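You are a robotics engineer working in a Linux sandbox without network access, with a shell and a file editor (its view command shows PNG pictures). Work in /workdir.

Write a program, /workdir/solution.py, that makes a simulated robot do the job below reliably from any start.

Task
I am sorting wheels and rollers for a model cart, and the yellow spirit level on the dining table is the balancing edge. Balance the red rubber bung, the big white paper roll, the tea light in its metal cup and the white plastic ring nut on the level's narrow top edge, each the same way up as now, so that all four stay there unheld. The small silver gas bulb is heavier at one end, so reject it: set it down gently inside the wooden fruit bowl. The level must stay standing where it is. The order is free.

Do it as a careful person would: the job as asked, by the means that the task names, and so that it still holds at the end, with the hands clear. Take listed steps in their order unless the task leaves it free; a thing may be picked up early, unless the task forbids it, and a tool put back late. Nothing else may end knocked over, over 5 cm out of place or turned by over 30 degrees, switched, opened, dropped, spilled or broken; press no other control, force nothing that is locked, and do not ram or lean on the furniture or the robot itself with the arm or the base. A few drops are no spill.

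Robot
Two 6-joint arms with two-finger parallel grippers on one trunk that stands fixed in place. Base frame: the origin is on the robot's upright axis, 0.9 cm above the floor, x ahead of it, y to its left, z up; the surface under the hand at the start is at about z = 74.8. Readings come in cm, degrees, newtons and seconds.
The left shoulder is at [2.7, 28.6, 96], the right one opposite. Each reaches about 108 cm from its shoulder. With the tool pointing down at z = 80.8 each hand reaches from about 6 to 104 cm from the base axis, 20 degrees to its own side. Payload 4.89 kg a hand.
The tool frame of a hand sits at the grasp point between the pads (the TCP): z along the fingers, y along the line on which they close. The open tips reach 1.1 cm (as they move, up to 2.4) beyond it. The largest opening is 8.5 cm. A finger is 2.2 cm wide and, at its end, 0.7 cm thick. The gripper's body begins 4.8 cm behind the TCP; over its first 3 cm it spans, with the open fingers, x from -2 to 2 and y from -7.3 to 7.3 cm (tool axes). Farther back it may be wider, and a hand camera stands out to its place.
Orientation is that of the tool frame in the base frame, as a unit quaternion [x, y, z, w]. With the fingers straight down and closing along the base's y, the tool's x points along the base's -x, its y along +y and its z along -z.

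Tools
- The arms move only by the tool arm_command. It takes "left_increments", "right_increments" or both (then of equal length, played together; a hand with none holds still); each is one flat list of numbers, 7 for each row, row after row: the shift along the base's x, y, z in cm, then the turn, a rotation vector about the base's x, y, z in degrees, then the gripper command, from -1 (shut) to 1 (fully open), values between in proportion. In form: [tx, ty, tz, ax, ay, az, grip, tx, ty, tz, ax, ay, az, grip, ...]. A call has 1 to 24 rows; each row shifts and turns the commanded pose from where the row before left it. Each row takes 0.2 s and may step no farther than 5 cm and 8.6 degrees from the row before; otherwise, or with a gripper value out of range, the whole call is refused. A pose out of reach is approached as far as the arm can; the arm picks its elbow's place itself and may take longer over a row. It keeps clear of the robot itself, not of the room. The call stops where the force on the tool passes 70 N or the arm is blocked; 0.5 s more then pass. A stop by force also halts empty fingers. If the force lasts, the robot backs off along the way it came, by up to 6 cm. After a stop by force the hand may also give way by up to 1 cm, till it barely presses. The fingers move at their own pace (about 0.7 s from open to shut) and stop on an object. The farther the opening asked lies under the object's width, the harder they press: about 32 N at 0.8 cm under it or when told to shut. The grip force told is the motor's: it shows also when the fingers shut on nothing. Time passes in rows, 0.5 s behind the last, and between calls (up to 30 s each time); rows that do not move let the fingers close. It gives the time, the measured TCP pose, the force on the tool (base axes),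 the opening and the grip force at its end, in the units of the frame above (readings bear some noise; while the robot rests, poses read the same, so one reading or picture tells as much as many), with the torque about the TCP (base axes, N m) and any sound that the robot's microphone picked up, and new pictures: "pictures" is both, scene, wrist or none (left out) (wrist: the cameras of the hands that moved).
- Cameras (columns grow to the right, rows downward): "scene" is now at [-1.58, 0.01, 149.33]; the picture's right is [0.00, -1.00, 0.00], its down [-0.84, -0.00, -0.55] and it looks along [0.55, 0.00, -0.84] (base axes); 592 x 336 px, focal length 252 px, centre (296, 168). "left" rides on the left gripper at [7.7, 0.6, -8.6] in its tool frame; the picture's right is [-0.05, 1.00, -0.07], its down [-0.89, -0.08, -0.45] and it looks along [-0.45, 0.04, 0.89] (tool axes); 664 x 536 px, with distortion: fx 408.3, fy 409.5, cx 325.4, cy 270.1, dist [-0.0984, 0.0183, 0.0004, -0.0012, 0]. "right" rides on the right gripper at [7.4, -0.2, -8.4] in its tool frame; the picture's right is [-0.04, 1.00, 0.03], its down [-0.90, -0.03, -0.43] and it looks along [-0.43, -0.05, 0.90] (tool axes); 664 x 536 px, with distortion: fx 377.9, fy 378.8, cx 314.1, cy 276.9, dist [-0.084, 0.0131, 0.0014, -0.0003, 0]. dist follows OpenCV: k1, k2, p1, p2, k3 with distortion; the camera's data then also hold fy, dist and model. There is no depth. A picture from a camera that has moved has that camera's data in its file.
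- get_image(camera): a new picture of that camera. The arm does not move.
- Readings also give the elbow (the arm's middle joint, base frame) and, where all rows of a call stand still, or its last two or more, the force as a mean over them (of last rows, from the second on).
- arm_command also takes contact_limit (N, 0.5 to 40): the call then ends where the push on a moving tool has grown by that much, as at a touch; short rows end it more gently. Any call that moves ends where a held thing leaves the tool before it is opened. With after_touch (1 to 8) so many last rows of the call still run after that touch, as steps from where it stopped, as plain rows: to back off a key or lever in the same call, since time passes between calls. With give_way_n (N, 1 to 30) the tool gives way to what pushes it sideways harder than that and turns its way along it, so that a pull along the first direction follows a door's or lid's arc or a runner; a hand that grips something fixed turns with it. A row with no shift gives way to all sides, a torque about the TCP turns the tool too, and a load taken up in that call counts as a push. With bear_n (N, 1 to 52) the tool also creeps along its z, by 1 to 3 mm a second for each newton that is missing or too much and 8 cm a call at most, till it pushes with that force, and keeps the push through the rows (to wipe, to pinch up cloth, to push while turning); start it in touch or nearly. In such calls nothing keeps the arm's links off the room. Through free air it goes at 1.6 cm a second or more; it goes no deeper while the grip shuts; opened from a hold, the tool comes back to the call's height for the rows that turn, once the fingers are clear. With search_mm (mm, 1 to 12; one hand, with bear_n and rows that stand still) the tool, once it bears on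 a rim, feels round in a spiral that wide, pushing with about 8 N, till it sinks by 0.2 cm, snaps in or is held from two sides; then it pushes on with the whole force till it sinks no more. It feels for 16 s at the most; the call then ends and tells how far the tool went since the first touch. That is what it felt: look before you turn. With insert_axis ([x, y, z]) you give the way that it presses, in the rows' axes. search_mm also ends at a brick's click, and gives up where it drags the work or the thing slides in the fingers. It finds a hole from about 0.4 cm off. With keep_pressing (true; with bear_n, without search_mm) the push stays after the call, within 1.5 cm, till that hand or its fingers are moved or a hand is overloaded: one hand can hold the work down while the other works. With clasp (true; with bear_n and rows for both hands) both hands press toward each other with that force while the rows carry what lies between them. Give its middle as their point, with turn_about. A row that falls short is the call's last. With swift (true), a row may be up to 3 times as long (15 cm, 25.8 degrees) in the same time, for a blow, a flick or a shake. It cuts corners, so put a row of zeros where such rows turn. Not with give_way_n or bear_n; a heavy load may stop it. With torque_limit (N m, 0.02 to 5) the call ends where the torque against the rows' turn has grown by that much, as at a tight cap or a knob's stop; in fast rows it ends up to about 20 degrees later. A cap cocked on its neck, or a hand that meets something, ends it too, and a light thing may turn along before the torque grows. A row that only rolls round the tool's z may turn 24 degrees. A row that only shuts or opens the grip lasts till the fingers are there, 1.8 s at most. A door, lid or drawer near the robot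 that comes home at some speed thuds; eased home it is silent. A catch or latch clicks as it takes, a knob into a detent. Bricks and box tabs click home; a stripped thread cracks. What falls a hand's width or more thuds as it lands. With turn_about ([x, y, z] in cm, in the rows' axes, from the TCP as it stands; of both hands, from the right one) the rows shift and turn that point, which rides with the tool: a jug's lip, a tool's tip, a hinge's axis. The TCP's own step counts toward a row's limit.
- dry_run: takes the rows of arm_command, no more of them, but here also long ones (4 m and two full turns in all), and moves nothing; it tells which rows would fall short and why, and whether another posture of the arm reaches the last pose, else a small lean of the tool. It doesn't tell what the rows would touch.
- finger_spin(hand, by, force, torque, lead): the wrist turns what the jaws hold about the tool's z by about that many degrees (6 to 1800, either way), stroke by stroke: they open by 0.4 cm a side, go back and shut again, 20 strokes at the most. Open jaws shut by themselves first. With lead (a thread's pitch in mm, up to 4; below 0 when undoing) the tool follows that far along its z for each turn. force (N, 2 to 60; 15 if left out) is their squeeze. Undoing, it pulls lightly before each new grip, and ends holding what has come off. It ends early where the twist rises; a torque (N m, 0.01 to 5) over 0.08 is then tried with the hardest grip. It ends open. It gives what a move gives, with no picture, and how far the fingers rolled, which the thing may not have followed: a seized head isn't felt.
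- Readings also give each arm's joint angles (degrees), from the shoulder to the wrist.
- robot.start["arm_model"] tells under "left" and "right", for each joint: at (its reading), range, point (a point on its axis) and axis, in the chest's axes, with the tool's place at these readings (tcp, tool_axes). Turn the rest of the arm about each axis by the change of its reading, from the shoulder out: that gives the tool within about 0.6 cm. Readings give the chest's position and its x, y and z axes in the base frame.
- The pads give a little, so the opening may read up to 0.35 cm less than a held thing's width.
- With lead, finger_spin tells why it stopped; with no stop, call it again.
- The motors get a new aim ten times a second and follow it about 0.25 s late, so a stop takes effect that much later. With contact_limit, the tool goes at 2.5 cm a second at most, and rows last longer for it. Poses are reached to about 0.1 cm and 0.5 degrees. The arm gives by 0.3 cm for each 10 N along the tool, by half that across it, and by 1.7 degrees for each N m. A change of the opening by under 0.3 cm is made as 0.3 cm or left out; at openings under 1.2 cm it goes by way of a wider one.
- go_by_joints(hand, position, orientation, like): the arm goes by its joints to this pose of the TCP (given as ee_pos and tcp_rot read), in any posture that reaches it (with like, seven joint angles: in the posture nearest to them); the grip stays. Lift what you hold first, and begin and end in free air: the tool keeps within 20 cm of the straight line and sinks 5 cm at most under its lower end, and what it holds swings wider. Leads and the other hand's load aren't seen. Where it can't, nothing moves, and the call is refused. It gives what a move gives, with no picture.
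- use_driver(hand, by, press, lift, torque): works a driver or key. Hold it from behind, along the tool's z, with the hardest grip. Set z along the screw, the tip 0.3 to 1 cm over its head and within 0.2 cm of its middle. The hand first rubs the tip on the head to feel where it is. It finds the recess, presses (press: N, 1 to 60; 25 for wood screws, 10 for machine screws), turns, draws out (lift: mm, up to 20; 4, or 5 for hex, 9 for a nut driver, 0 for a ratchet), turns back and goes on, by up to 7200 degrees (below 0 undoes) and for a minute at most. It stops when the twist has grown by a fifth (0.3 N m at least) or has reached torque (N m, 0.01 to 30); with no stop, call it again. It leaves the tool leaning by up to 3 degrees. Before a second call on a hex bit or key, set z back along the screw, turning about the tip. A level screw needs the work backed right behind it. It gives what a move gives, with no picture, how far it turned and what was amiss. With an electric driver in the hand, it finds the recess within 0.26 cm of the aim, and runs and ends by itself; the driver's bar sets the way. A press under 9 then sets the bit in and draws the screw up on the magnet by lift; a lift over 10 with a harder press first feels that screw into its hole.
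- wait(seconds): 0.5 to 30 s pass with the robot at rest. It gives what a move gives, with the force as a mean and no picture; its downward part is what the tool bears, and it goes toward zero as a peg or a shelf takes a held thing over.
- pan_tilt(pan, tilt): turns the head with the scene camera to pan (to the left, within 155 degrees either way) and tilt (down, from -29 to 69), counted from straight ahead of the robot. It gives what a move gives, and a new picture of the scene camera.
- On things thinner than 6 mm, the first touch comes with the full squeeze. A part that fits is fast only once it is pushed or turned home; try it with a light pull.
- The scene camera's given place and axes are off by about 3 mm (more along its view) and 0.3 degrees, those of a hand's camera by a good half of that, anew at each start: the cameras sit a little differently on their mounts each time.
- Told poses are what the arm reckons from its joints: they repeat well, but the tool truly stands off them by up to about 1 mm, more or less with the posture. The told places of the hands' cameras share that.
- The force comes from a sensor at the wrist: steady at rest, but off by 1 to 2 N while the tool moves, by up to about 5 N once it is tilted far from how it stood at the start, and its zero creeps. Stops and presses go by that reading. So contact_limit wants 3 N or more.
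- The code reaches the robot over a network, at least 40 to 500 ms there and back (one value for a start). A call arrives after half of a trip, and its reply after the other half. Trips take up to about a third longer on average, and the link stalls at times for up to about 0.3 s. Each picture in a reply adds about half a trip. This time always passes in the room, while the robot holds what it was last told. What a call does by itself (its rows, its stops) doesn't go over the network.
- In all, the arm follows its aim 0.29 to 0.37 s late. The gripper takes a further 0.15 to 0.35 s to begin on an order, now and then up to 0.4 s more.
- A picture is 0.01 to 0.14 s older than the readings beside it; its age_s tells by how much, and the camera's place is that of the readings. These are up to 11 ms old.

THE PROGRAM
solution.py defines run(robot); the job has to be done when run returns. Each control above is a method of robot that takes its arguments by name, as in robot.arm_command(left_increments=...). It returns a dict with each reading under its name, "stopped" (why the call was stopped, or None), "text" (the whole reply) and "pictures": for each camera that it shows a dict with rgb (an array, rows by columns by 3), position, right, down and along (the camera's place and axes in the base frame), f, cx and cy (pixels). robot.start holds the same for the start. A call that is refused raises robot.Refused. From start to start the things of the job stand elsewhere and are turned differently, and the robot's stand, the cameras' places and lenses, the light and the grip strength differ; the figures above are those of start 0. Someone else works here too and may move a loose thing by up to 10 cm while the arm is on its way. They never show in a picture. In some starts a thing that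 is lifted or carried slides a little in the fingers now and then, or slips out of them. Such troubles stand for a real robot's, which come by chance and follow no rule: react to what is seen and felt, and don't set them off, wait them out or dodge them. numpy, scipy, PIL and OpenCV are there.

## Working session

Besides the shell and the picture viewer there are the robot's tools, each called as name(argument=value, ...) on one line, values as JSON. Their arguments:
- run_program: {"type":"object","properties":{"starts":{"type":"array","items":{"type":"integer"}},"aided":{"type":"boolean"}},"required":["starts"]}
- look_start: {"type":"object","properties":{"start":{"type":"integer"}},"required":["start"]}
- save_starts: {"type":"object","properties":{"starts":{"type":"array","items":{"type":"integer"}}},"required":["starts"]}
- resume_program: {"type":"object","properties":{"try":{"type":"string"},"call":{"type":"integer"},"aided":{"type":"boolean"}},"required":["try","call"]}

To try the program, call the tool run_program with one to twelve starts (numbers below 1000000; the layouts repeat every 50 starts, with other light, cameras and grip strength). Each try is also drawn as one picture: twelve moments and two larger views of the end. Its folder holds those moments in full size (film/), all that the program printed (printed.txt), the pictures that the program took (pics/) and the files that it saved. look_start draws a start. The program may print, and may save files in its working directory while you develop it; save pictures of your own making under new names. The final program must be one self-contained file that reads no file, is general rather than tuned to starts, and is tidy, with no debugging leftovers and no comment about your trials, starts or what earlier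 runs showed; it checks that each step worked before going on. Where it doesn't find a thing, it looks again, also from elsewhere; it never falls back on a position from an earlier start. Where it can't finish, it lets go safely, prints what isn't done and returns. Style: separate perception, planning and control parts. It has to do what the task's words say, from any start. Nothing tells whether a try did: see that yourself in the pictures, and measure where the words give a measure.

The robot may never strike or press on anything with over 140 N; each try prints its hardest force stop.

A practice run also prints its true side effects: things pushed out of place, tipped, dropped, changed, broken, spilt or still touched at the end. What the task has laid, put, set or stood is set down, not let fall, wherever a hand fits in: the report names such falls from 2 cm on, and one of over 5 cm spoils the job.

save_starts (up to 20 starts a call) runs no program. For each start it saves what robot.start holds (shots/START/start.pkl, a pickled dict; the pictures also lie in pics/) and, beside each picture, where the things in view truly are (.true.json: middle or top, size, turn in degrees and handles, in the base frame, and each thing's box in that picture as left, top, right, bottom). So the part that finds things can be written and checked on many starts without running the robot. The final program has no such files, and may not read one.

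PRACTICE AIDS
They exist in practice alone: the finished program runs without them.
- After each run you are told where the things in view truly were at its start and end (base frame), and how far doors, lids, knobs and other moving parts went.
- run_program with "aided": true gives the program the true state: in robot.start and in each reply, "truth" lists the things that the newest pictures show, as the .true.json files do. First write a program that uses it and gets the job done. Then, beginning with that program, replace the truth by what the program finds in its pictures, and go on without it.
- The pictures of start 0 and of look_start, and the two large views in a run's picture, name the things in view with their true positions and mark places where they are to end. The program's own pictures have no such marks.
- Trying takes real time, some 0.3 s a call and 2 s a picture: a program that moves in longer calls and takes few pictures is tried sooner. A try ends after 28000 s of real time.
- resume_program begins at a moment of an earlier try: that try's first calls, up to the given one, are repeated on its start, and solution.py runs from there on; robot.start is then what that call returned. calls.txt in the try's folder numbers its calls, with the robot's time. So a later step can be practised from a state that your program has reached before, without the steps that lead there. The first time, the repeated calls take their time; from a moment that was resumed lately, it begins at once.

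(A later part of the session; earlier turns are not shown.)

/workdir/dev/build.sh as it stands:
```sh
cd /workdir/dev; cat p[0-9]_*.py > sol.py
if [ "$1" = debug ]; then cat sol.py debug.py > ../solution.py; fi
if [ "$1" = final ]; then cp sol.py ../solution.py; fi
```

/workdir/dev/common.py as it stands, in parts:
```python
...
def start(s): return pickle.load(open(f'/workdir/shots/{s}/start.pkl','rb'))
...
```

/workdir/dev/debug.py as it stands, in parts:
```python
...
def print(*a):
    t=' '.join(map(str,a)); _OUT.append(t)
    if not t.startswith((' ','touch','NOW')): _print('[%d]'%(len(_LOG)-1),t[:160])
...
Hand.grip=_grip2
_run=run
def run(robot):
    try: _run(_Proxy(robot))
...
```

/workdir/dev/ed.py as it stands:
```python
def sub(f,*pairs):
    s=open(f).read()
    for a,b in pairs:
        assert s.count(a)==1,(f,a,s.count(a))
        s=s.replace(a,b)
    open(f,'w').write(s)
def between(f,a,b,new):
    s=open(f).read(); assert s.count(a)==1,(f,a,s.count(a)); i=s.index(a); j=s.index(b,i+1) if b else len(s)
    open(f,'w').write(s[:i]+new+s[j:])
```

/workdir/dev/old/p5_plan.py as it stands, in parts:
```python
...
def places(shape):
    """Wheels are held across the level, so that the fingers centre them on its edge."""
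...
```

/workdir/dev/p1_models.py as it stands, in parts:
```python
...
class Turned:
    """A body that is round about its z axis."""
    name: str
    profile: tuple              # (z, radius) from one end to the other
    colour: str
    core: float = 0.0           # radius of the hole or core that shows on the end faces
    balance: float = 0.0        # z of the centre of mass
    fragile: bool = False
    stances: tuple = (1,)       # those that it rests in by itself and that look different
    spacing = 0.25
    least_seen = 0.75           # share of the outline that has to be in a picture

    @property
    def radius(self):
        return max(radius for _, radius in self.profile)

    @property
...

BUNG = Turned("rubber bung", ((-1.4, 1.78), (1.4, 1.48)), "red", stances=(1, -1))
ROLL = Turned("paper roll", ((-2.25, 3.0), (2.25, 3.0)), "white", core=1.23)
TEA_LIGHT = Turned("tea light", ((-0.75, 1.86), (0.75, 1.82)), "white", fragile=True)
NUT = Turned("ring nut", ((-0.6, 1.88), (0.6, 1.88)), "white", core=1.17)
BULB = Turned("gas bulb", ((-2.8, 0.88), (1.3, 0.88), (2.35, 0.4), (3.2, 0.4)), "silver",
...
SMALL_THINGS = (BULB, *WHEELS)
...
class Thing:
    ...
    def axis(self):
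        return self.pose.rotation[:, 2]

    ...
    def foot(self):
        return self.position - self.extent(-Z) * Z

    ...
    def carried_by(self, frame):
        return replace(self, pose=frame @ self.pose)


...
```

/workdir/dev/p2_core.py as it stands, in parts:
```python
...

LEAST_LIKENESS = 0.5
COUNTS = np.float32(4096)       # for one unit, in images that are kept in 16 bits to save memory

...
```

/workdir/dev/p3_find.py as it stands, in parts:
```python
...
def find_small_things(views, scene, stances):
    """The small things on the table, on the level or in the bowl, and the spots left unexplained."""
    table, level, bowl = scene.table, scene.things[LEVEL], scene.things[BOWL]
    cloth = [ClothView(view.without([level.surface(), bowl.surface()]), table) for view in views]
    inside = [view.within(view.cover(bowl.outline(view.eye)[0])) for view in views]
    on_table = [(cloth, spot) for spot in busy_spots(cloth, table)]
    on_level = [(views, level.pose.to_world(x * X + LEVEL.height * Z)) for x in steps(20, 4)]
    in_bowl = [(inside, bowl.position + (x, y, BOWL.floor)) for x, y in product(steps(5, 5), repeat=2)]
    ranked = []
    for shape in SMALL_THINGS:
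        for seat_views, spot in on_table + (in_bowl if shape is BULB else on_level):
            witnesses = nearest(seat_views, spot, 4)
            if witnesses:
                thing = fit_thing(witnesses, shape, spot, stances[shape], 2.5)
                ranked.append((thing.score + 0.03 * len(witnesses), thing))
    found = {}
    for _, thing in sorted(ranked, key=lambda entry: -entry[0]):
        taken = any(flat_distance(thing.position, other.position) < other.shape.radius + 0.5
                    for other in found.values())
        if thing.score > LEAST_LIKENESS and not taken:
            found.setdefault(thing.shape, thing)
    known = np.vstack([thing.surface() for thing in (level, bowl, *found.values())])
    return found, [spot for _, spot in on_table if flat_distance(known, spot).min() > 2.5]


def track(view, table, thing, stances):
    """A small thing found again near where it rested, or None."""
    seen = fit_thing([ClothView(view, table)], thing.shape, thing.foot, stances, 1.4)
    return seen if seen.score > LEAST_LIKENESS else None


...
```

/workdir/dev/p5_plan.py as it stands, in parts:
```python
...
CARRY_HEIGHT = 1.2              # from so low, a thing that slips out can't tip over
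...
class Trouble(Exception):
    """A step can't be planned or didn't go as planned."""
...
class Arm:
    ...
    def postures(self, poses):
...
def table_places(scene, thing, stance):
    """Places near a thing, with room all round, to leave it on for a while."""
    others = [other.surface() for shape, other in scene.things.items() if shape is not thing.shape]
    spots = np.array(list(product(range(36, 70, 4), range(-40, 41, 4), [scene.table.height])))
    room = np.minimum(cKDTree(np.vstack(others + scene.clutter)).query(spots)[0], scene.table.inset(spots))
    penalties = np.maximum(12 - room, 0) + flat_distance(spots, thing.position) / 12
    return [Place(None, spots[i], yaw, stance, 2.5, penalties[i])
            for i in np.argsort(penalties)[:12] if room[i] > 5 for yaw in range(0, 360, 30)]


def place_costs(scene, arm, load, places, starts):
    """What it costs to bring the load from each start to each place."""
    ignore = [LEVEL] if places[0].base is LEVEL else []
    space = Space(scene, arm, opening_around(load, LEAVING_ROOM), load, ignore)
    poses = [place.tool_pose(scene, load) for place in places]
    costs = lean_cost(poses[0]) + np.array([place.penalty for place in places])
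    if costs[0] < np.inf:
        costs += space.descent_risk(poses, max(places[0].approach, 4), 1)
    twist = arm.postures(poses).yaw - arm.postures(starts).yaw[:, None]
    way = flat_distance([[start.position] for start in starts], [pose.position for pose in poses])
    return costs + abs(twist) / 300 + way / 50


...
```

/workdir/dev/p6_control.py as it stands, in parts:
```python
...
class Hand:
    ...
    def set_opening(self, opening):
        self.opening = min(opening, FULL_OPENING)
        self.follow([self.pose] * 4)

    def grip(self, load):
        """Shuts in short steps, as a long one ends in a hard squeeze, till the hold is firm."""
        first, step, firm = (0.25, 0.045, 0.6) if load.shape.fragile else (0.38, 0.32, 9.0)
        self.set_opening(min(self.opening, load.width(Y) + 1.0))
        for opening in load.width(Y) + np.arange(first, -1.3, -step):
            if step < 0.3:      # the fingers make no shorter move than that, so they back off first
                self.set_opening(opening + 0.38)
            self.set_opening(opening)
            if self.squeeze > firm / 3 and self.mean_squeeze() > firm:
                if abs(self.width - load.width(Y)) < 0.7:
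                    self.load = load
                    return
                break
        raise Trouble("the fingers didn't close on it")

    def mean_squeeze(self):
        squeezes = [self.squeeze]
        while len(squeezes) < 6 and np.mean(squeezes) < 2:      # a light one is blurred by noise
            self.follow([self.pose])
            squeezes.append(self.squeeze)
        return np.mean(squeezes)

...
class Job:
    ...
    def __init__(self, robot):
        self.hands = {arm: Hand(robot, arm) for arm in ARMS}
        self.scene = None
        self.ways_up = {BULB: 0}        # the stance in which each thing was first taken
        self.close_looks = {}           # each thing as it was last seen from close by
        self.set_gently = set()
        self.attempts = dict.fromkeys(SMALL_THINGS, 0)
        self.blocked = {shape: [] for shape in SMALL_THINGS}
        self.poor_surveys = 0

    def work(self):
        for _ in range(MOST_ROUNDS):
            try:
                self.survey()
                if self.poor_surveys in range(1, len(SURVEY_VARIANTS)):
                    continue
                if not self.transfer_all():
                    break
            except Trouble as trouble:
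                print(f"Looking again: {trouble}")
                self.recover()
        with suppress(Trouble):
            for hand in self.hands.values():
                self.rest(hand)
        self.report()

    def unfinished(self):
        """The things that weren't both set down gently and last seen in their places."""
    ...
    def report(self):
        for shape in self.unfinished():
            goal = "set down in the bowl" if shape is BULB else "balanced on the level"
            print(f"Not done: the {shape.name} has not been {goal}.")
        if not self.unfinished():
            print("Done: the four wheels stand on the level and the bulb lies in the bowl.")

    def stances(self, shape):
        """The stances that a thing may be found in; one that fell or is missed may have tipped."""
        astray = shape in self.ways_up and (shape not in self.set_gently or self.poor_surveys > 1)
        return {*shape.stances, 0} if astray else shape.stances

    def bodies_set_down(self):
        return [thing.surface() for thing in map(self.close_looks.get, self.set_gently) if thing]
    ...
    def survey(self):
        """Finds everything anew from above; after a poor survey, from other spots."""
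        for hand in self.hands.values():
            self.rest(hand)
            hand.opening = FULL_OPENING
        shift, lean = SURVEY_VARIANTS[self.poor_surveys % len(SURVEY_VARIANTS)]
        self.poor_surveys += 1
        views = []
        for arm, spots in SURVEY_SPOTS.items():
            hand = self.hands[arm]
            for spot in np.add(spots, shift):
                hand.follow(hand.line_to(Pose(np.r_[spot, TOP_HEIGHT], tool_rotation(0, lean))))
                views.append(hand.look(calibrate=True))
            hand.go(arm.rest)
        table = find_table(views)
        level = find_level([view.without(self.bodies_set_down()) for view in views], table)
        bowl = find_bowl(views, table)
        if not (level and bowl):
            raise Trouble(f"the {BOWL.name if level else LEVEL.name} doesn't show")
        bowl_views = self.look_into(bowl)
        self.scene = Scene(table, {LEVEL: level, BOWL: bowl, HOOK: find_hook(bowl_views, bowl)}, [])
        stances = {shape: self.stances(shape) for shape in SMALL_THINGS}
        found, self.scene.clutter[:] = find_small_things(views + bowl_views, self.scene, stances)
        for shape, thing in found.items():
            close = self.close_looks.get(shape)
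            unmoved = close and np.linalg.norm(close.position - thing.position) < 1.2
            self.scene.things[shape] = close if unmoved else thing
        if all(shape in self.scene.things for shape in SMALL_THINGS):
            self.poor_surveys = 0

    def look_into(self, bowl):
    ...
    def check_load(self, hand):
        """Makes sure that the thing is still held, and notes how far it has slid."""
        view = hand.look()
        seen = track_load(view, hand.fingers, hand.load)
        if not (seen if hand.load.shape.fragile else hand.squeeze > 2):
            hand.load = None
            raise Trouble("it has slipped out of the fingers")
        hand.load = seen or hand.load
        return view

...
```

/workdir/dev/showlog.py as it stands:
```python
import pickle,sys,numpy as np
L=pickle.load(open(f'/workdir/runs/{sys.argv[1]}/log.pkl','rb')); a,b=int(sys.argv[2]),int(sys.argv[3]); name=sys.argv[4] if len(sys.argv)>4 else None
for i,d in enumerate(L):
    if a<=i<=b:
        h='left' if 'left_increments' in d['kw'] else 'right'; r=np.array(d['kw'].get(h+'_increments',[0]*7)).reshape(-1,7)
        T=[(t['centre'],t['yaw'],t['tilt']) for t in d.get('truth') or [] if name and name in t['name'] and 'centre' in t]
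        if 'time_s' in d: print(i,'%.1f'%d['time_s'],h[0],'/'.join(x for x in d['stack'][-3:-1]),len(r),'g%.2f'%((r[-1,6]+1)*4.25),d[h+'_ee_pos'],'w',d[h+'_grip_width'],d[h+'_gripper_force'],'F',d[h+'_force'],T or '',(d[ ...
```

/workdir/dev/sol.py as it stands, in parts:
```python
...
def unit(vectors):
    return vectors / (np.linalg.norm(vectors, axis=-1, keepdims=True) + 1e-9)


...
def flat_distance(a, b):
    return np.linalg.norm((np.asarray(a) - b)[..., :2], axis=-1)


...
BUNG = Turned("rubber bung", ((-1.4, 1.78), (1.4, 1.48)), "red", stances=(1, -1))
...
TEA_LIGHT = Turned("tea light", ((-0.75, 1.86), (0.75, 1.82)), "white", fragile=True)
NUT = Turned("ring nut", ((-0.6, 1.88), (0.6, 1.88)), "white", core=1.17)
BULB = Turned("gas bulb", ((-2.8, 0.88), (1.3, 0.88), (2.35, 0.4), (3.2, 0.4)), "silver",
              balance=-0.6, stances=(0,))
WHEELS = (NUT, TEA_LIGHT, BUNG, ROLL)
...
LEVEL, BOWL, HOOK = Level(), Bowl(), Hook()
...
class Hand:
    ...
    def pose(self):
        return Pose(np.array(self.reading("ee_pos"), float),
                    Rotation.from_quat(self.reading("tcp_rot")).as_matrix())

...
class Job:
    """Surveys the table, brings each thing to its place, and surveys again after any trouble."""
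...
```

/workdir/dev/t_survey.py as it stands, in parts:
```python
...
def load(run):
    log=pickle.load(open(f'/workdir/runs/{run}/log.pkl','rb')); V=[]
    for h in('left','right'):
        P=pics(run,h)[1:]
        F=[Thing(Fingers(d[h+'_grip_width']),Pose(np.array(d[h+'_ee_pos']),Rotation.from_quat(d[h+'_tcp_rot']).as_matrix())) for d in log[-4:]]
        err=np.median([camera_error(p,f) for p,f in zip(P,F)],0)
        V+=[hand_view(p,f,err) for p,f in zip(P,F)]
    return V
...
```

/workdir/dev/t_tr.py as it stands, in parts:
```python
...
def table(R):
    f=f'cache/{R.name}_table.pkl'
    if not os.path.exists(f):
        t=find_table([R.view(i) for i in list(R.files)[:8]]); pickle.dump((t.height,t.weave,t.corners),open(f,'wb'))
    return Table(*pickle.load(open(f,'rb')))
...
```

```bash
cd /workdir/dev; python - <<'E'
from ed import *
sub('p1_models.py',
("""    fragile: bool = False
""","""    narrowing: float = 0.0      # by so much it may get narrower as it shifts in the fingers
    fragile: bool = False
"""),
('"red", stances=(1, -1))','"red", narrowing=0.6, stances=(1, -1))'),
('"white", core=1.17)','"white", core=1.17, narrowing=0.55)'))
sub('p2_core.py',("LEAST_LIKENESS = 0.5\n",""))
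sub('p3_find.py',("thing.score > LEAST_LIKENESS and","thing.score > 0.5 and"),("seen.score > LEAST_LIKENESS","seen.score > 0.42"))
sub('p5_plan.py',
("""    twist = arm.postures(poses).yaw - arm""","""    if places[0].base is None:      # lying crosswise, a thing can be reached from both ends
        costs += [3 * abs(load.carried_by(pose).axis[0]) for pose in poses]
    twist = arm.postures(poses).yaw - arm"""))
sub('p6_control.py',
("""        first, step, firm = (0.25, 0.045, 0.6) if load.shape.fragile else (0.38, 0.32, 9.0)
        self.set_opening(min(self.opening, load.width(Y) + 1.0))
        for opening in load.width(Y) + np.arange(first, -1.3, -step):
            if step < 0.3:      # the fingers make no shorter move than that, so they back off first
                self.set_opening(opening + 0.38)
            self.set_opening(opening)
            if self.squeeze > firm / 3 and self.mean_squeeze() > firm:
                if abs(self.width - load.width(Y)) < 0.7:
                    self.load = load
                    return
                break
        raise Trouble("the fingers didn't close on it")
""","""        first, step, firm = (0.25, 0.045, 0.6) if load.shape.fragile else (0.38, 0.32, 9.0)
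        width = load.width(Y)
        self.set_opening(min(self.opening, width + 1.0))
        for opening in width + np.arange(first, -1.3, -step):
            if step < 0.3:      # the fingers make no shorter move than that, so they back off first
                self.set_opening(opening + 0.38)
            self.set_opening(opening)
            if self.squeeze > firm / 3 and self.mean_squeeze() > firm:
                break
        if abs(self.width - width) > 0.75:
            raise Trouble("the fingers didn't close on it")
        if load.shape.narrowing:
            self.set_opening(min(self.opening, width - load.shape.narrowing - 0.35))
        self.load = load
"""),
("""        self.set_gently = set()
""","""        self.set_gently = set()
        self.astray = set()             # things that gave trouble or were missed may have tipped
        self.fallen = set()             # from high enough to turn over
"""),
("""        if not self.unfinished():
            print("Done: the four wheels stand on the level and the bulb lies in the bowl.")

    def stances(self, shape):
        \"\"\"The stances that a thing may be found in; one that fell or is missed may have tipped.\"\"\"
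        astray = shape in self.ways_up and (shape not in self.set_gently or self.poor_surveys > 1)
        return {*shape.stances, 0} if astray else shape.stances
""","""        if not self.unfinished():
            print("Done: the four wheels stand on the level and the bulb lies in the bowl.")
        for shape in self.fallen:
            if shape.stances == (1,):
                print(f"The {shape.name} fell on the way and may have turned over unseen.")

    def stances(self, shape):
        return {*shape.stances, 0} if shape in self.astray else shape.stances
"""),
("""        if all(shape in self.scene.things for shape in SMALL_THINGS):
            self.poor_surveys = 0
""","""        self.astray |= set(SMALL_THINGS) - set(found)
        if len(found) == len(SMALL_THINGS):
            self.poor_surveys = 0
"""),
("""        except Trouble as trouble:
            raise Trouble(f"{shape.name}""","""        except Trouble as trouble:
            self.astray.add(shape)
            raise Trouble(f"{shape.name}"""),
("""            hand.load = None
            raise Trouble("it has slipped""","""            if hand.load.carried_by(hand.pose).foot[2] > self.scene.table.height + 2 * CARRY_HEIGHT:
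                self.fallen.add(hand.load.shape)
            hand.load = None
            raise Trouble("it has slipped"""))
E
sh build.sh; N=38 python t_tail.py bung0 | cut -c1-230
```

```text
0:  [63.  2.] a135 d-14| bung r c10.1 l60 6.3 3.0 4.4 h3/0 t1/0 
1:  [64.  0.] a75 d11| bung r c13.4 l-40 3.7 2.6 6.2 h2/0 t1/0 
2:  [45. -3.] a120 d-23| bung r c9.2 l60 3.7 3.3 5.4 h3/0 t1/0 
3:  [42. 13.] a0 d-29| bung r c18.2 l50 9.5 2.3 4.9 h2/0 t1/0 
4:  [67.  7.] a-120 d-6| bung l c10.2 l60 6.9 2.4 3.3 h3/0 t1/0 
5:  [69. -3.] a-15 d-4| bung r c6.2 l10 5.2 2.0 5.1 h2/0 t2/0 | bung r c8.9 l60 12.2 3.4 4.5 h3/0 t1/0 
6:  [75. -5.] a-150 d1| bung r c8.0 l10 7.3 1.0 4.7 h2/0 t1/0 | bung l c8.9 l60 10.6 3.4 6.0 h3/0 t1/0 
7:  [46. -4.] a45 d24| bung l c9.1 l60 12.2 3.4 3.6 h3/0 t1/0 
8:  [ 67. -16.] a-135 d-10| bung l c9.3 l60 4.8 3.3 5.4 h3/0 t1/0 
9:  [60. -1.] a0 d-6| bung l c2.2 l10 3.6 3.3 5.0 h2/0 t2/0 | bung l c0.3 l-0 11.2 6.5 5.1 h2/0 t1/0 | bung l c0.3 l-0 11.2 6.5 5.1 h2/0 t1/0 | bung l c0.3 l-0 11.2 6.5 5.1 h2/0 t1/0 
10:  [61. -4.] a0 d-9| bung r c15.6 l-40 1.1 1.3 4.3 h2/0 t1/0 
11:  [46.  2.] a165 d-17| bung r c11.3 l60 2.7 2.0 3.6 h3/0 t1/0 
12:  [70. -1.] a45 d-8| bung r c2.6 l10 2.7 4.1 4.7 h2/0 t2/0 | bung l c10.2 l60 10.9 3.5 3.8 h3/0 t1/0 
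13:  [55. 11.] a-60 d-22| bung l c10.0 l60 8.6 3.3 3.6 h3/0 t1/0 
14:  [65.  1.] a0 d-10| bung r c0.8 l-0 3.0 4.4 4.9 h2/0 t2/0 | bung r c8.9 l60 11.9 3.5 3.9 h3/0 t1/0 
15:  [79. 16.] a-30 d2| bung lE c12.2 l10 4.3 1.3 4.6 h3/0 t1/0 | bung l c15.4 l50 4.7 2.4 4.3 h2/0 t1/0 
16:  [ 70. -13.] a90 d-6| bung lE c9.7 l-0 4.1 3.2 4.2 h2/0 t1/0 | bung l c8.9 l60 9.2 3.3 3.9 h3/0 t1/0 
17:  [46. 13.] a15 d-23| bung r c10.4 l50 2.7 2.9 3.0 h2/0 t1/0 
18:  [54. 16.] a-15 d-16| bung l c9.8 l60 9.3 1.5 5.1 h3/0 t1/0 
19:  [79. 17.] a150 d9| bung r c19.9 l-40 1.8 0.5 5.4 h2/0 t0/0 
20:  [53. 12.] a75 d-18| bung l c0.1 l-0 13.7 5.8 5.3 h2/0 t1/0 | bung l c10.4 l50 7.0 3.3 4.4 h2/0 t1/0 
21:  [ 72. -16.] a105 d-4| bung rE c15.0 l10 7.7 1.6 5.5 h3/0 t1/0 | bung r c10.2 l50 14.3 3.3 5.4 h2/0 t1/0 
22:  [46. -5.] a0 d-24| bung l c0.7 l-0 5.0 5.3 5.1 h2/0 t2/0 | bung r c10.7 l50 7.8 3.3 6.3 h2/0 t1/0 
23:  [62. 14.] a30 d-9| bung l c2.3 l-0 6.3 3.7 5.6 h2/0 t2/0 | bung l c0.0 l-0 12.9 6.5 5.4 h2/0 t1/0 | bung l c0.0 l-0 12.9 6.5 5.4 h2/0 t1/0 | bung l c0.0 l-0 12.9 6.5 5.4 h2/0 t1/0 
24:  [59.  9.] a135 d-19| bung r c10.5 l60 4.3 2.3 4.4 h3/0 t1/0 
25:  [ 50. -12.] a45 d17| bung l c9.0 l60 3.6 3.3 3.9 h3/0 t1/0 
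26:  [61. -1.] a-90 d-11| bung r c9.6 l60 8.5 3.5 4.2 h3/0 t1/0 
27:  [60. 10.] a135 d-8| bung r c14.7 l50 5.0 1.2 4.8 h2/0 t1/0 
28:  [ 59. -12.] a105 d14| bung r c8.9 l60 9.5 3.4 5.5 h3/0 t1/0 
29:  [ 50. -21.] a-165 d15| bung l c11.8 l60 0.7 1.0 5.2 h3/0 t1/0 
30:  [47.  6.] a75 d-24| bung l c10.8 l50 2.1 3.3 4.3 h2/0 t1/0 
31:  [63. 13.] a-45 d5| bung r c9.0 l20 7.4 2.3 4.6 h2/0 t1/0 | bung l c8.9 l60 4.5 3.4 4.5 h3/0 t1/0 
32:  [56.  4.] a-135 d-14| bung l c9.1 l60 6.4 2.7 5.0 h3/0 t1/0 
33:  [61. -1.] a180 d8| bung r c13.5 l50 2.8 1.0 3.6 h2/0 t1/0 
34:  [48.  5.] a30 d-28| bung r c9.5 l60 1.1 3.5 5.0 h3/0 t1/0 
35:  [57. -6.] a0 d-20| bung r c9.9 l60 4.7 2.4 5.1 h3/0 t1/0 
36:  [62. -1.] a-30 d4| bung l c1.2 l-0 3.0 3.5 2.1 h2/0 t1/0 | bung l c0.0 l-0 2.7 3.9 2.1 h2/0 t1/0 | bung l c0.0 l-0 2.7 3.9 2.1 h2/0 t1/0 | bung l c0.0 l-0 2.7 3.9 2.1 h2/0 t1/0 
37:  [ 64. -21.] a90 d-5| bung lE c10.6 l10 5.5 3.4 4.3 h3/0 t1/0 | bung l c8.9 l60 10.0 3.4 3.9 h3/0 t1/0 
fail 0 of 38
```

```bash
cd /workdir/dev; python - <<'E'
from ed import *
sub('p5_plan.py',
("""    if places[0].base is None:      # lying crosswise, a thing can be reached from both ends
        costs += [3 * abs(load.carried_by(pose).axis[0]) for pose in poses]
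""","""    if places[0].base is None:      # the hand needs room at a lying thing's top to stand it up
        bowl = scene.things[BOWL].position
        costs += [2 + 2 * load.carried_by(pose).axis @ unit(bowl - pose.position) for pose in poses]
"""))
E
sh build.sh; N=38 python t_tail.py bung0 | cut -c1-230 | awk -F'|' 'NF>2'; N=38 python t_tail.py bung- | cut -c1-230 | awk -F'|' 'NF!=3'
```

```text
5:  [69. -3.] a-15 d-4| bung r c6.3 l10 5.2 1.4 5.3 h2/0 t2/0 | bung l c10.9 l60 2.3 2.7 5.5 h3/0 t1/0 
6:  [75. -5.] a-150 d1| bung l c7.9 l10 4.8 1.0 4.7 h2/0 t1/0 | bung l c11.0 l60 6.6 3.2 5.6 h3/0 t1/0 
9:  [60. -1.] a0 d-6| bung r c2.4 l10 3.4 3.2 4.7 h2/0 t2/0 | bung l c0.3 l-0 12.1 4.6 4.6 h2/0 t1/0 | bung l c0.3 l-0 12.1 4.6 4.6 h2/0 t1/0 | bung l c0.3 l-0 12.1 4.6 4.6 h2/0 t1/0 
12:  [70. -1.] a45 d-8| bung l c3.3 l-10 8.2 4.2 4.7 h2/0 t2/0 | bung r c12.5 l60 12.2 2.4 4.0 h3/0 t1/0 
14:  [65.  1.] a0 d-10| bung l c0.8 l-0 13.1 5.3 4.5 h2/0 t2/0 | bung r c10.8 l60 11.9 3.5 3.9 h3/0 t1/0 
15:  [79. 16.] a-30 d2| bung lE c12.4 l-10 8.4 1.3 5.0 h3/0 t1/0 | bung l c10.7 l60 11.7 3.4 5.8 h3/0 t1/0 
16:  [ 70. -13.] a90 d-6| bung lE c10.2 l-0 4.1 3.0 4.6 h2/0 t1/0 | bung r c10.8 l60 5.3 3.0 4.0 h3/0 t1/0 
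20:  [53. 12.] a75 d-18| bung l c0.7 l-0 14.6 5.2 4.8 h2/0 t1/0 | bung l c10.9 l60 7.5 3.3 5.8 h3/0 t1/0 
21:  [ 72. -16.] a105 d-4| bung rE c15.5 l10 7.7 1.5 4.6 h3/0 t1/1 | bung r c10.9 l60 6.8 2.8 4.4 h3/0 t1/0 
22:  [46. -5.] a0 d-24| bung l c0.8 l-0 9.1 5.3 4.6 h2/0 t2/0 | bung l c10.9 l60 3.6 3.3 5.0 h3/0 t1/0 
23:  [62. 14.] a30 d-9| bung l c2.7 l-0 6.3 3.5 5.2 h2/0 t2/0 | bung l c11.3 l60 4.2 2.4 2.6 h3/0 t1/0 
31:  [63. 13.] a-45 d5| bung r c9.1 l20 7.4 2.3 4.6 h2/0 t1/0 | bung l c10.8 l60 4.5 3.4 4.5 h3/0 t1/0 
36:  [62. -1.] a-30 d4| bung l c1.1 l-0 3.0 3.6 2.1 h2/0 t1/0 | bung r c12.3 l60 12.2 1.1 3.8 h3/0 t1/0 
37:  [ 64. -21.] a90 d-5| bung lE c11.1 l10 5.5 2.2 4.8 h3/0 t1/0 | bung l c11.9 l60 5.0 3.0 5.7 h3/0 t1/0 
30:  [47.  6.] a0 d-24| bung l c4.9 l50 9.5 4.1 6.9 h3/0 t1/0 | bung l c0.1 l-0 12.7 6.5 5.1 h2/0 t1/0 | bung l c0.1 l-0 12.7 6.5 5.1 h2/0 t1/0 | bung l c0.1 l-0 12.7 6.5 5.1 h2/0 t1/0 
fail 0 of 38
```

```bash
cd /workdir/dev; python - <<'E'
from ed import *
sub('p5_plan.py',
("""    room = np.minimum(cKDTree(np.vstack(others""","""    spots = spots[flat_distance(spots, thing.position) > 6]
    room = np.minimum(cKDTree(np.vstack(others"""))
sub('debug.py',
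("_run=run\n","""_init=Job.__init__
def _init2(self,robot):
    _init(self,robot)
    if robot.start['time_s']>5:
        self.ways_up.update(dict.fromkeys(WHEELS,1)); self.astray.add(BUNG); self.set_gently|={BULB,NUT,TEA_LIGHT}
Job.__init__=_init2
_run=run
"""))
E
sh build.sh debug; N=38 python t_tail.py bung0 | cut -c1-230 | awk -F'|' 'NF>3'; python showlog.py 014_start30 112 120 bung | cut -c1-200;  python showlog.py 014_start30 156 164 bung | cut -c1-200
```

```text
9:  [60. -1.] a0 d-6| bung r c2.4 l10 3.4 3.2 4.7 h2/0 t2/0 | bung l c1.1 l-0 12.1 3.8 4.9 h2/0 t2/0 | bung l c11.7 l60 7.6 2.0 5.1 h3/0 t1/0 
112 226.3 l check_load/look 1 g2.66 [34.43, 8.61, 80.92] w 3.12 17.3 F [0.2, -0.5, -0.4] [([34.4, 8.6, 79.7], 128.0, 0)] 
113 228.4 l travel/move 20 g2.66 [47.06, 8.55, 80.92] w 2.68 0.0 F [0.2, -0.7, 0.6] [([43.8, 8.4, 77.0], 82.0, 96)] stopped in row 8 (left hand): the held thing left the tool; the commanded pose is no
114 229.3 l check_load/look 1 g2.66 [47.02, 8.55, 80.92] w 2.68 0.1 F [0.1, -0.3, 0.3] [([43.8, 8.6, 77.0], 82.0, 96)] 
115 231.2 l release/set_opening 4 g4.08 [47.02, 8.55, 80.92] w 4.08 0.0 F [0.0, -0.4, 0.3] [([43.8, 8.6, 77.0], 82.0, 96)] 
116 234.5 l recover/back_off 13 g4.08 [47.08, 8.58, 85.94] w 4.08 0.2 F [-0.1, -0.5, 0.3] [([43.8, 8.6, 77.0], 82.0, 96)] 
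117 238.3 l travel/move 15 g4.08 [35.92, 45.04, 121.86] w 4.08 0.1 F [0.7, -0.7, 0.3] [([43.8, 8.6, 77.0], 82.0, 96)] 
118 241.2 r go/move 11 g8.50 [45.07, -7.96, 120.03] w 8.48 0.1 F [-0.2, -0.2, -0.3] [([43.8, 8.6, 77.0], 82.0, 96)] 
119 242.1 r survey/look 1 g8.50 [45.03, -7.96, 119.98] w 8.48 0.1 F [0.0, -0.1, -0.3] [([43.8, 8.6, 77.0], 82.0, 96)] 
120 244.1 r go/move 6 g8.50 [65.96, -8.05, 120.01] w 8.48 0.0 F [0.1, 0.1, 0.2] [([43.8, 8.6, 77.0], 82.0, 96)] 
156 326.5 r travel/move 24 g2.66 [55.55, -1.24, 81.85] w 3.04 16.3 F [-0.5, -0.1, -0.1] [([55.8, -1.2, 79.9], -23.0, 48)] 
157 331.8 r travel/move 24 g2.66 [67.44, -12.7, 85.94] w 2.6 0.1 F [4.5, 1.0, 3.2] [([66.1, -13.3, 77.0], 178.0, 96)] stopped in row 24 (right hand): the held thing left the tool; the commanded pose i
158 332.7 r check_load/look 1 g2.66 [67.45, -12.7, 85.95] w 2.6 0.1 F [4.7, 1.3, 3.5] [([66.1, -13.3, 77.0], 178.0, 96)] 
159 334.5 r release/set_opening 4 g4.00 [67.45, -12.71, 85.95] w 4.0 0.1 F [4.9, 1.0, 3.5] [([66.1, -13.3, 77.0], 178.0, 96)] 
160 338.4 r recover/back_off 16 g4.00 [67.6, -16.56, 90.87] w 4.0 0.0 F [4.1, 1.0, 3.5] [([66.1, -13.3, 77.0], 178.0, 96)] 
161 342.5 r travel/move 17 g4.00 [35.97, -44.96, 122.04] w 4.0 0.0 F [-0.1, -0.4, 0.4] [([66.1, -13.3, 77.0], 178.0, 96)] 
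162 345.6 r go/move 11 g8.50 [45.04, -7.9, 119.89] w 8.52 0.1 F [0.6, -0.8, 0.5] [([66.1, -13.3, 77.0], 178.0, 96)] 
163 346.5 r survey/look 1 g8.50 [45.04, -7.97, 119.91] w 8.52 0.0 F [0.4, -0.4, 0.7] [([66.1, -13.3, 77.0], 178.0, 96)] 
164 348.6 r go/move 6 g8.50 [65.95, -7.94, 120.02] w 8.52 0.1 F [0.2, 0.4, 0.2] [([66.1, -13.3, 77.0], 178.0, 96)] 
```

resume_program(try="014_start30", call=117, aided=true)

```text
start 30: the program ran to its end; ended at 517 s after 127 calls; force stops 0; side effects: none; picture: runs/016_start30/film.png
truly, at the start (base frame, cm): rubber bung middle [34.5, 8.6, 76.8], turned 128.0 degrees; spirit level middle [71.9, -8.2, 78.0], turned -87.0 degrees; new tag roll middle [44.5, -9.1, 77.6], turned -179.0 degrees; tea light middle [63.8, -5.8, 76.1], turned -27.0 degrees; tap back nut middle [46.1, -36.9, 76.0], turned 53.0 degrees; gas bulb middle [53.7, 20.5, 76.3], turned -69.0 degrees; fruit bowl top [52.7, 49.5, 76.6], turned 64.0 degrees; fruit bowl middle [52.7, 49.5, 93.7], turned 64.0 degrees; comb middle [84.3, 9.5, 75.7], turned -74.0 degrees
truly, at the end (base frame, cm): rubber bung middle [70.8, 9.9, 82.0], turned 138.0 degrees; spirit level middle [71.9, -8.2, 78.0], turned -87.0 degrees; new tag roll middle [72.2, -14.4, 82.8], turned -175.0 degrees; tea light middle [71.4, -1.8, 81.3], turned 36.0 degrees; tap back nut middle [73.0, -26.3, 81.2], turned 56.0 degrees; gas bulb middle [50.5, 45.9, 77.5], turned -170.0 degrees; fruit bowl top [52.7, 49.5, 76.6], turned 64.0 degrees
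[127] Done: the four wheels stand on the level and the bulb lies in the bowl.
```

resume_program(try="014_start30", call=161, aided=true)

```text
start 30: the program ran to its end; ended at 541 s after 86 calls; force stops 0; side effects: none; picture: runs/017_start30/film.png
truly, at the start (base frame, cm): rubber bung middle [34.5, 8.6, 76.8], turned 128.0 degrees; spirit level middle [71.9, -8.2, 78.0], turned -87.0 degrees; new tag roll middle [44.5, -9.1, 77.6], turned -179.0 degrees; tea light middle [63.8, -5.8, 76.1], turned -27.0 degrees; tap back nut middle [46.1, -36.9, 76.0], turned 53.0 degrees; gas bulb middle [53.7, 20.5, 76.3], turned -69.0 degrees; fruit bowl top [52.7, 49.5, 76.6], turned 64.0 degrees; fruit bowl middle [52.7, 49.5, 93.7], turned 64.0 degrees; comb middle [84.3, 9.5, 75.7], turned -74.0 degrees
truly, at the end (base frame, cm): rubber bung middle [72.2, -14.4, 82.0], turned 145.0 degrees; spirit level middle [71.9, -8.2, 78.0], turned -87.0 degrees; new tag roll middle [70.8, 9.9, 82.8], turned -171.0 degrees; tea light middle [71.4, -1.9, 81.3], turned 36.0 degrees; tap back nut middle [73.0, -26.4, 81.2], turned 56.0 degrees; gas bulb middle [50.5, 45.9, 77.5], turned -170.0 degrees; fruit bowl top [52.7, 49.5, 76.6], turned 64.0 degrees
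[86] Done: the four wheels stand on the level and the bulb lies in the bowl.
```

```bash
cd /workdir/dev; grep -v "plan_path: free\|clutter" /workdir/runs/016_start30/out.txt | cut -c1-150 | sed -n '1,48p'; echo; grep "bung\|touch\|grip" /workdir/runs/017_start30/out.txt | cut -c1-150
```

```text
  [18] find_table: 75.45 vs [75.4, 80.6] (0.5s)
  [18] find_level: spirit level e[-0.04  0.06  0.05] a0.4 sc0.80 tilt 0/0 (0.4s)
  [18] find_bowl: fruit bowl e[ 0.1  -0.11  0.05]  sc0.93 tilt 0/0 (0.2s)
  [22] find_hook: banana hook e[ 0.1  -0.11  0.05] a0 sc0.73 tilt 0/0 (0.1s)
  [22] find_small_things: 
      paper roll e[ 0.08 -0.05  0.1 ]  sc0.84 tilt 0/0
      ring nut e[-0.03  0.05  0.05]  sc0.83 tilt 0/0
      tea light e[-0.01 -0.06  0.1 ]  sc0.82 tilt 0/0
      gas bulb e[0.12 0.01 0.03] a1 sc0.75 tilt 90/18
      rubber bung e[ 0.06 -0.06  0.07]  sc0.72 tilt 96/96
  [22] plan_transfer: rubber bung left cost 11.5 lean 60 at [52.   8.  75.4] (1.5s)
  [24] track: rubber bung e[ 0.02 -0.02  0.07]  sc0.88 tilt 96/96 (0.1s)
  [26] track: rubber bung e[ 0.06 -0.06  0.07]  sc0.88 tilt 96/96 (0.1s)
  grip asked 2.61 3.12 24.1
  [36] track_load: moved [-0.09 -0.    0.05] rubber bung e[0.09 0.03 0.04]  sc0.47 tilt 96/96 w3.12 (0.0s)
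  [36] plan_path: load n13 z 4 4 4 4 4 5 5 (0.0s)
  [38] track_load: moved [-0.  0. -0.] rubber bung e[0.   0.06 0.08]  sc0.54 tilt 0/1 w3.12 (0.0s)
  touch [-0.19  0.03  0.19] [1.1, -2.5, -0.9] 24.4
  [42] track: rubber bung e[-0.03 -0.04  0.05]  sc0.76 tilt 0/0 (0.1s)
  [42] plan_transfer: paper roll left cost 0.6 lean -0 at [-6.3  0.   5.2] (0.3s)
  [44] track: paper roll e[ 0.04 -0.09  0.1 ]  sc0.85 tilt 0/0 (0.1s)
  [46] track: paper roll e[ 0.08 -0.05  0.1 ]  sc0.82 tilt 0/0 (0.1s)
  grip asked 5.75 6.0 18.1
  [53] track_load: moved [0. 0. 0.] paper roll e[ 0.05 -0.02  0.07]  sc0.74 tilt 0/0 w6.00 (0.0s)
  [53] plan_path: load n19 z 4 4 4 4 4 4 7 10 12 12 (0.1s)
  [55] track_load: moved [ 0.01 -0.    1.3 ] paper roll e[ 0.02 -0.02 -0.  ]  sc0.85 tilt 0/0 w5.96 (0.0s)
  [55] track_level: spirit level e[-0.01  0.06  0.05] a0.1 sc0.60 tilt 0/0 (0.0s)
  touch [ 0.    0.01 -0.04] [0.5, -0.5, 1.8] 18.4
  [59] track: paper roll e[-0.01  0.01  0.1 ]  sc0.81 tilt 0/0 (0.1s)
  [78] find_table: 75.45 vs [75.4, 80.6] (0.5s)
  [78] find_level: spirit level e[-0.04 -0.01  0.05] a0.4 sc0.77 tilt 0/0 (0.4s)
  [78] find_bowl: fruit bowl e[ 0.1  -0.15  0.05]  sc0.92 tilt 0/0 (0.2s)
  [82] find_hook: banana hook e[ 0.1  -0.15  0.05] a0 sc0.72 tilt 0/0 (0.1s)
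  [82] find_small_things: 
      paper roll e[ 0.02 -0.03  0.1 ]  sc0.87 tilt 0/0
      tea light e[-0.01 -0.06  0.1 ]  sc0.84 tilt 0/0
      ring nut e[-0.03  0.02  0.05]  sc0.81 tilt 0/0
      rubber bung e[ 0.06 -0.04  0.05]  sc0.77 tilt 0/0
      gas bulb e[0.12 0.   0.03] a1 sc0.75 tilt 90/18
  [82] plan_transfer: rubber bung left cost 0.4 lean -0 at [18.1  0.   5.2] (0.3s)
  [84] track: rubber bung e[-0.03 -0.04  0.05]  sc0.70 tilt 0/0 (0.1s)
  [86] track: rubber bung e[ 0.01 -0.04  0.05]  sc0.83 tilt 0/0 (0.1s)
  grip asked 2.61 3.04 18.1
  [96] track_load: moved [ 0.  0. -0.] rubber bung e[-0.06 -0.02  0.04]  sc0.49 tilt 1/0 w3.04 (0.0s)
  [96] plan_path: load n13 z 4 4 4 6 9 11 11 (0.1s)
  [98] track_load: moved [0. 0. 0.] rubber bung e[-0.01  0.04  0.1 ]  sc0.49 tilt 0/1 w3.04 (0.0s)
  [98] track_level: spirit level e[-0.04 -0.01  0.05] a0.3 sc0.79 tilt 0/0 (0.0s)
  touch [-0.   -0.02  0.05] [0.4, 0.0, 0.9] 18.3

      rubber bung e[ 0.04 -0.09  0.  ]  sc0.71 tilt 0/0
  [22] plan_transfer: rubber bung left cost 2.9 lean -10 at [-6.3  0.   5.2] (0.2s)
  [25] track: rubber bung e[ 0.   -0.01  0.  ]  sc0.82 tilt 0/0 (0.1s)
  [27] track: rubber bung e[ 0.   -0.01  0.  ]  sc0.84 tilt 0/0 (0.1s)
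  grip asked 2.61 3.08 18.6
  [37] track_load: moved [0. 0. 0.] rubber bung e[ 0.07 -0.    0.08]  sc0.48 tilt 0/0 w3.08 (0.0s)
  [39] track_load: moved [ 0. -0. -0.] rubber bung e[-0.   -0.04  0.05]  sc0.47 tilt 0/0 w3.08 (0.0s)
  touch [-0.01 -0.02  0.03] [-0.2, -0.4, 0.3] 18.4
  [43] track: rubber bung e[ 0.07 -0.15  0.  ]  sc0.84 tilt 0/0 (0.1s)
  grip asked 5.74 6.0 18.4
  touch [-0.02  0.02 -0.02] [0.2, -0.6, 1.7] 17.5
      rubber bung e[ 0.04 -0.1   0.05]  sc0.73 tilt 0/0
```

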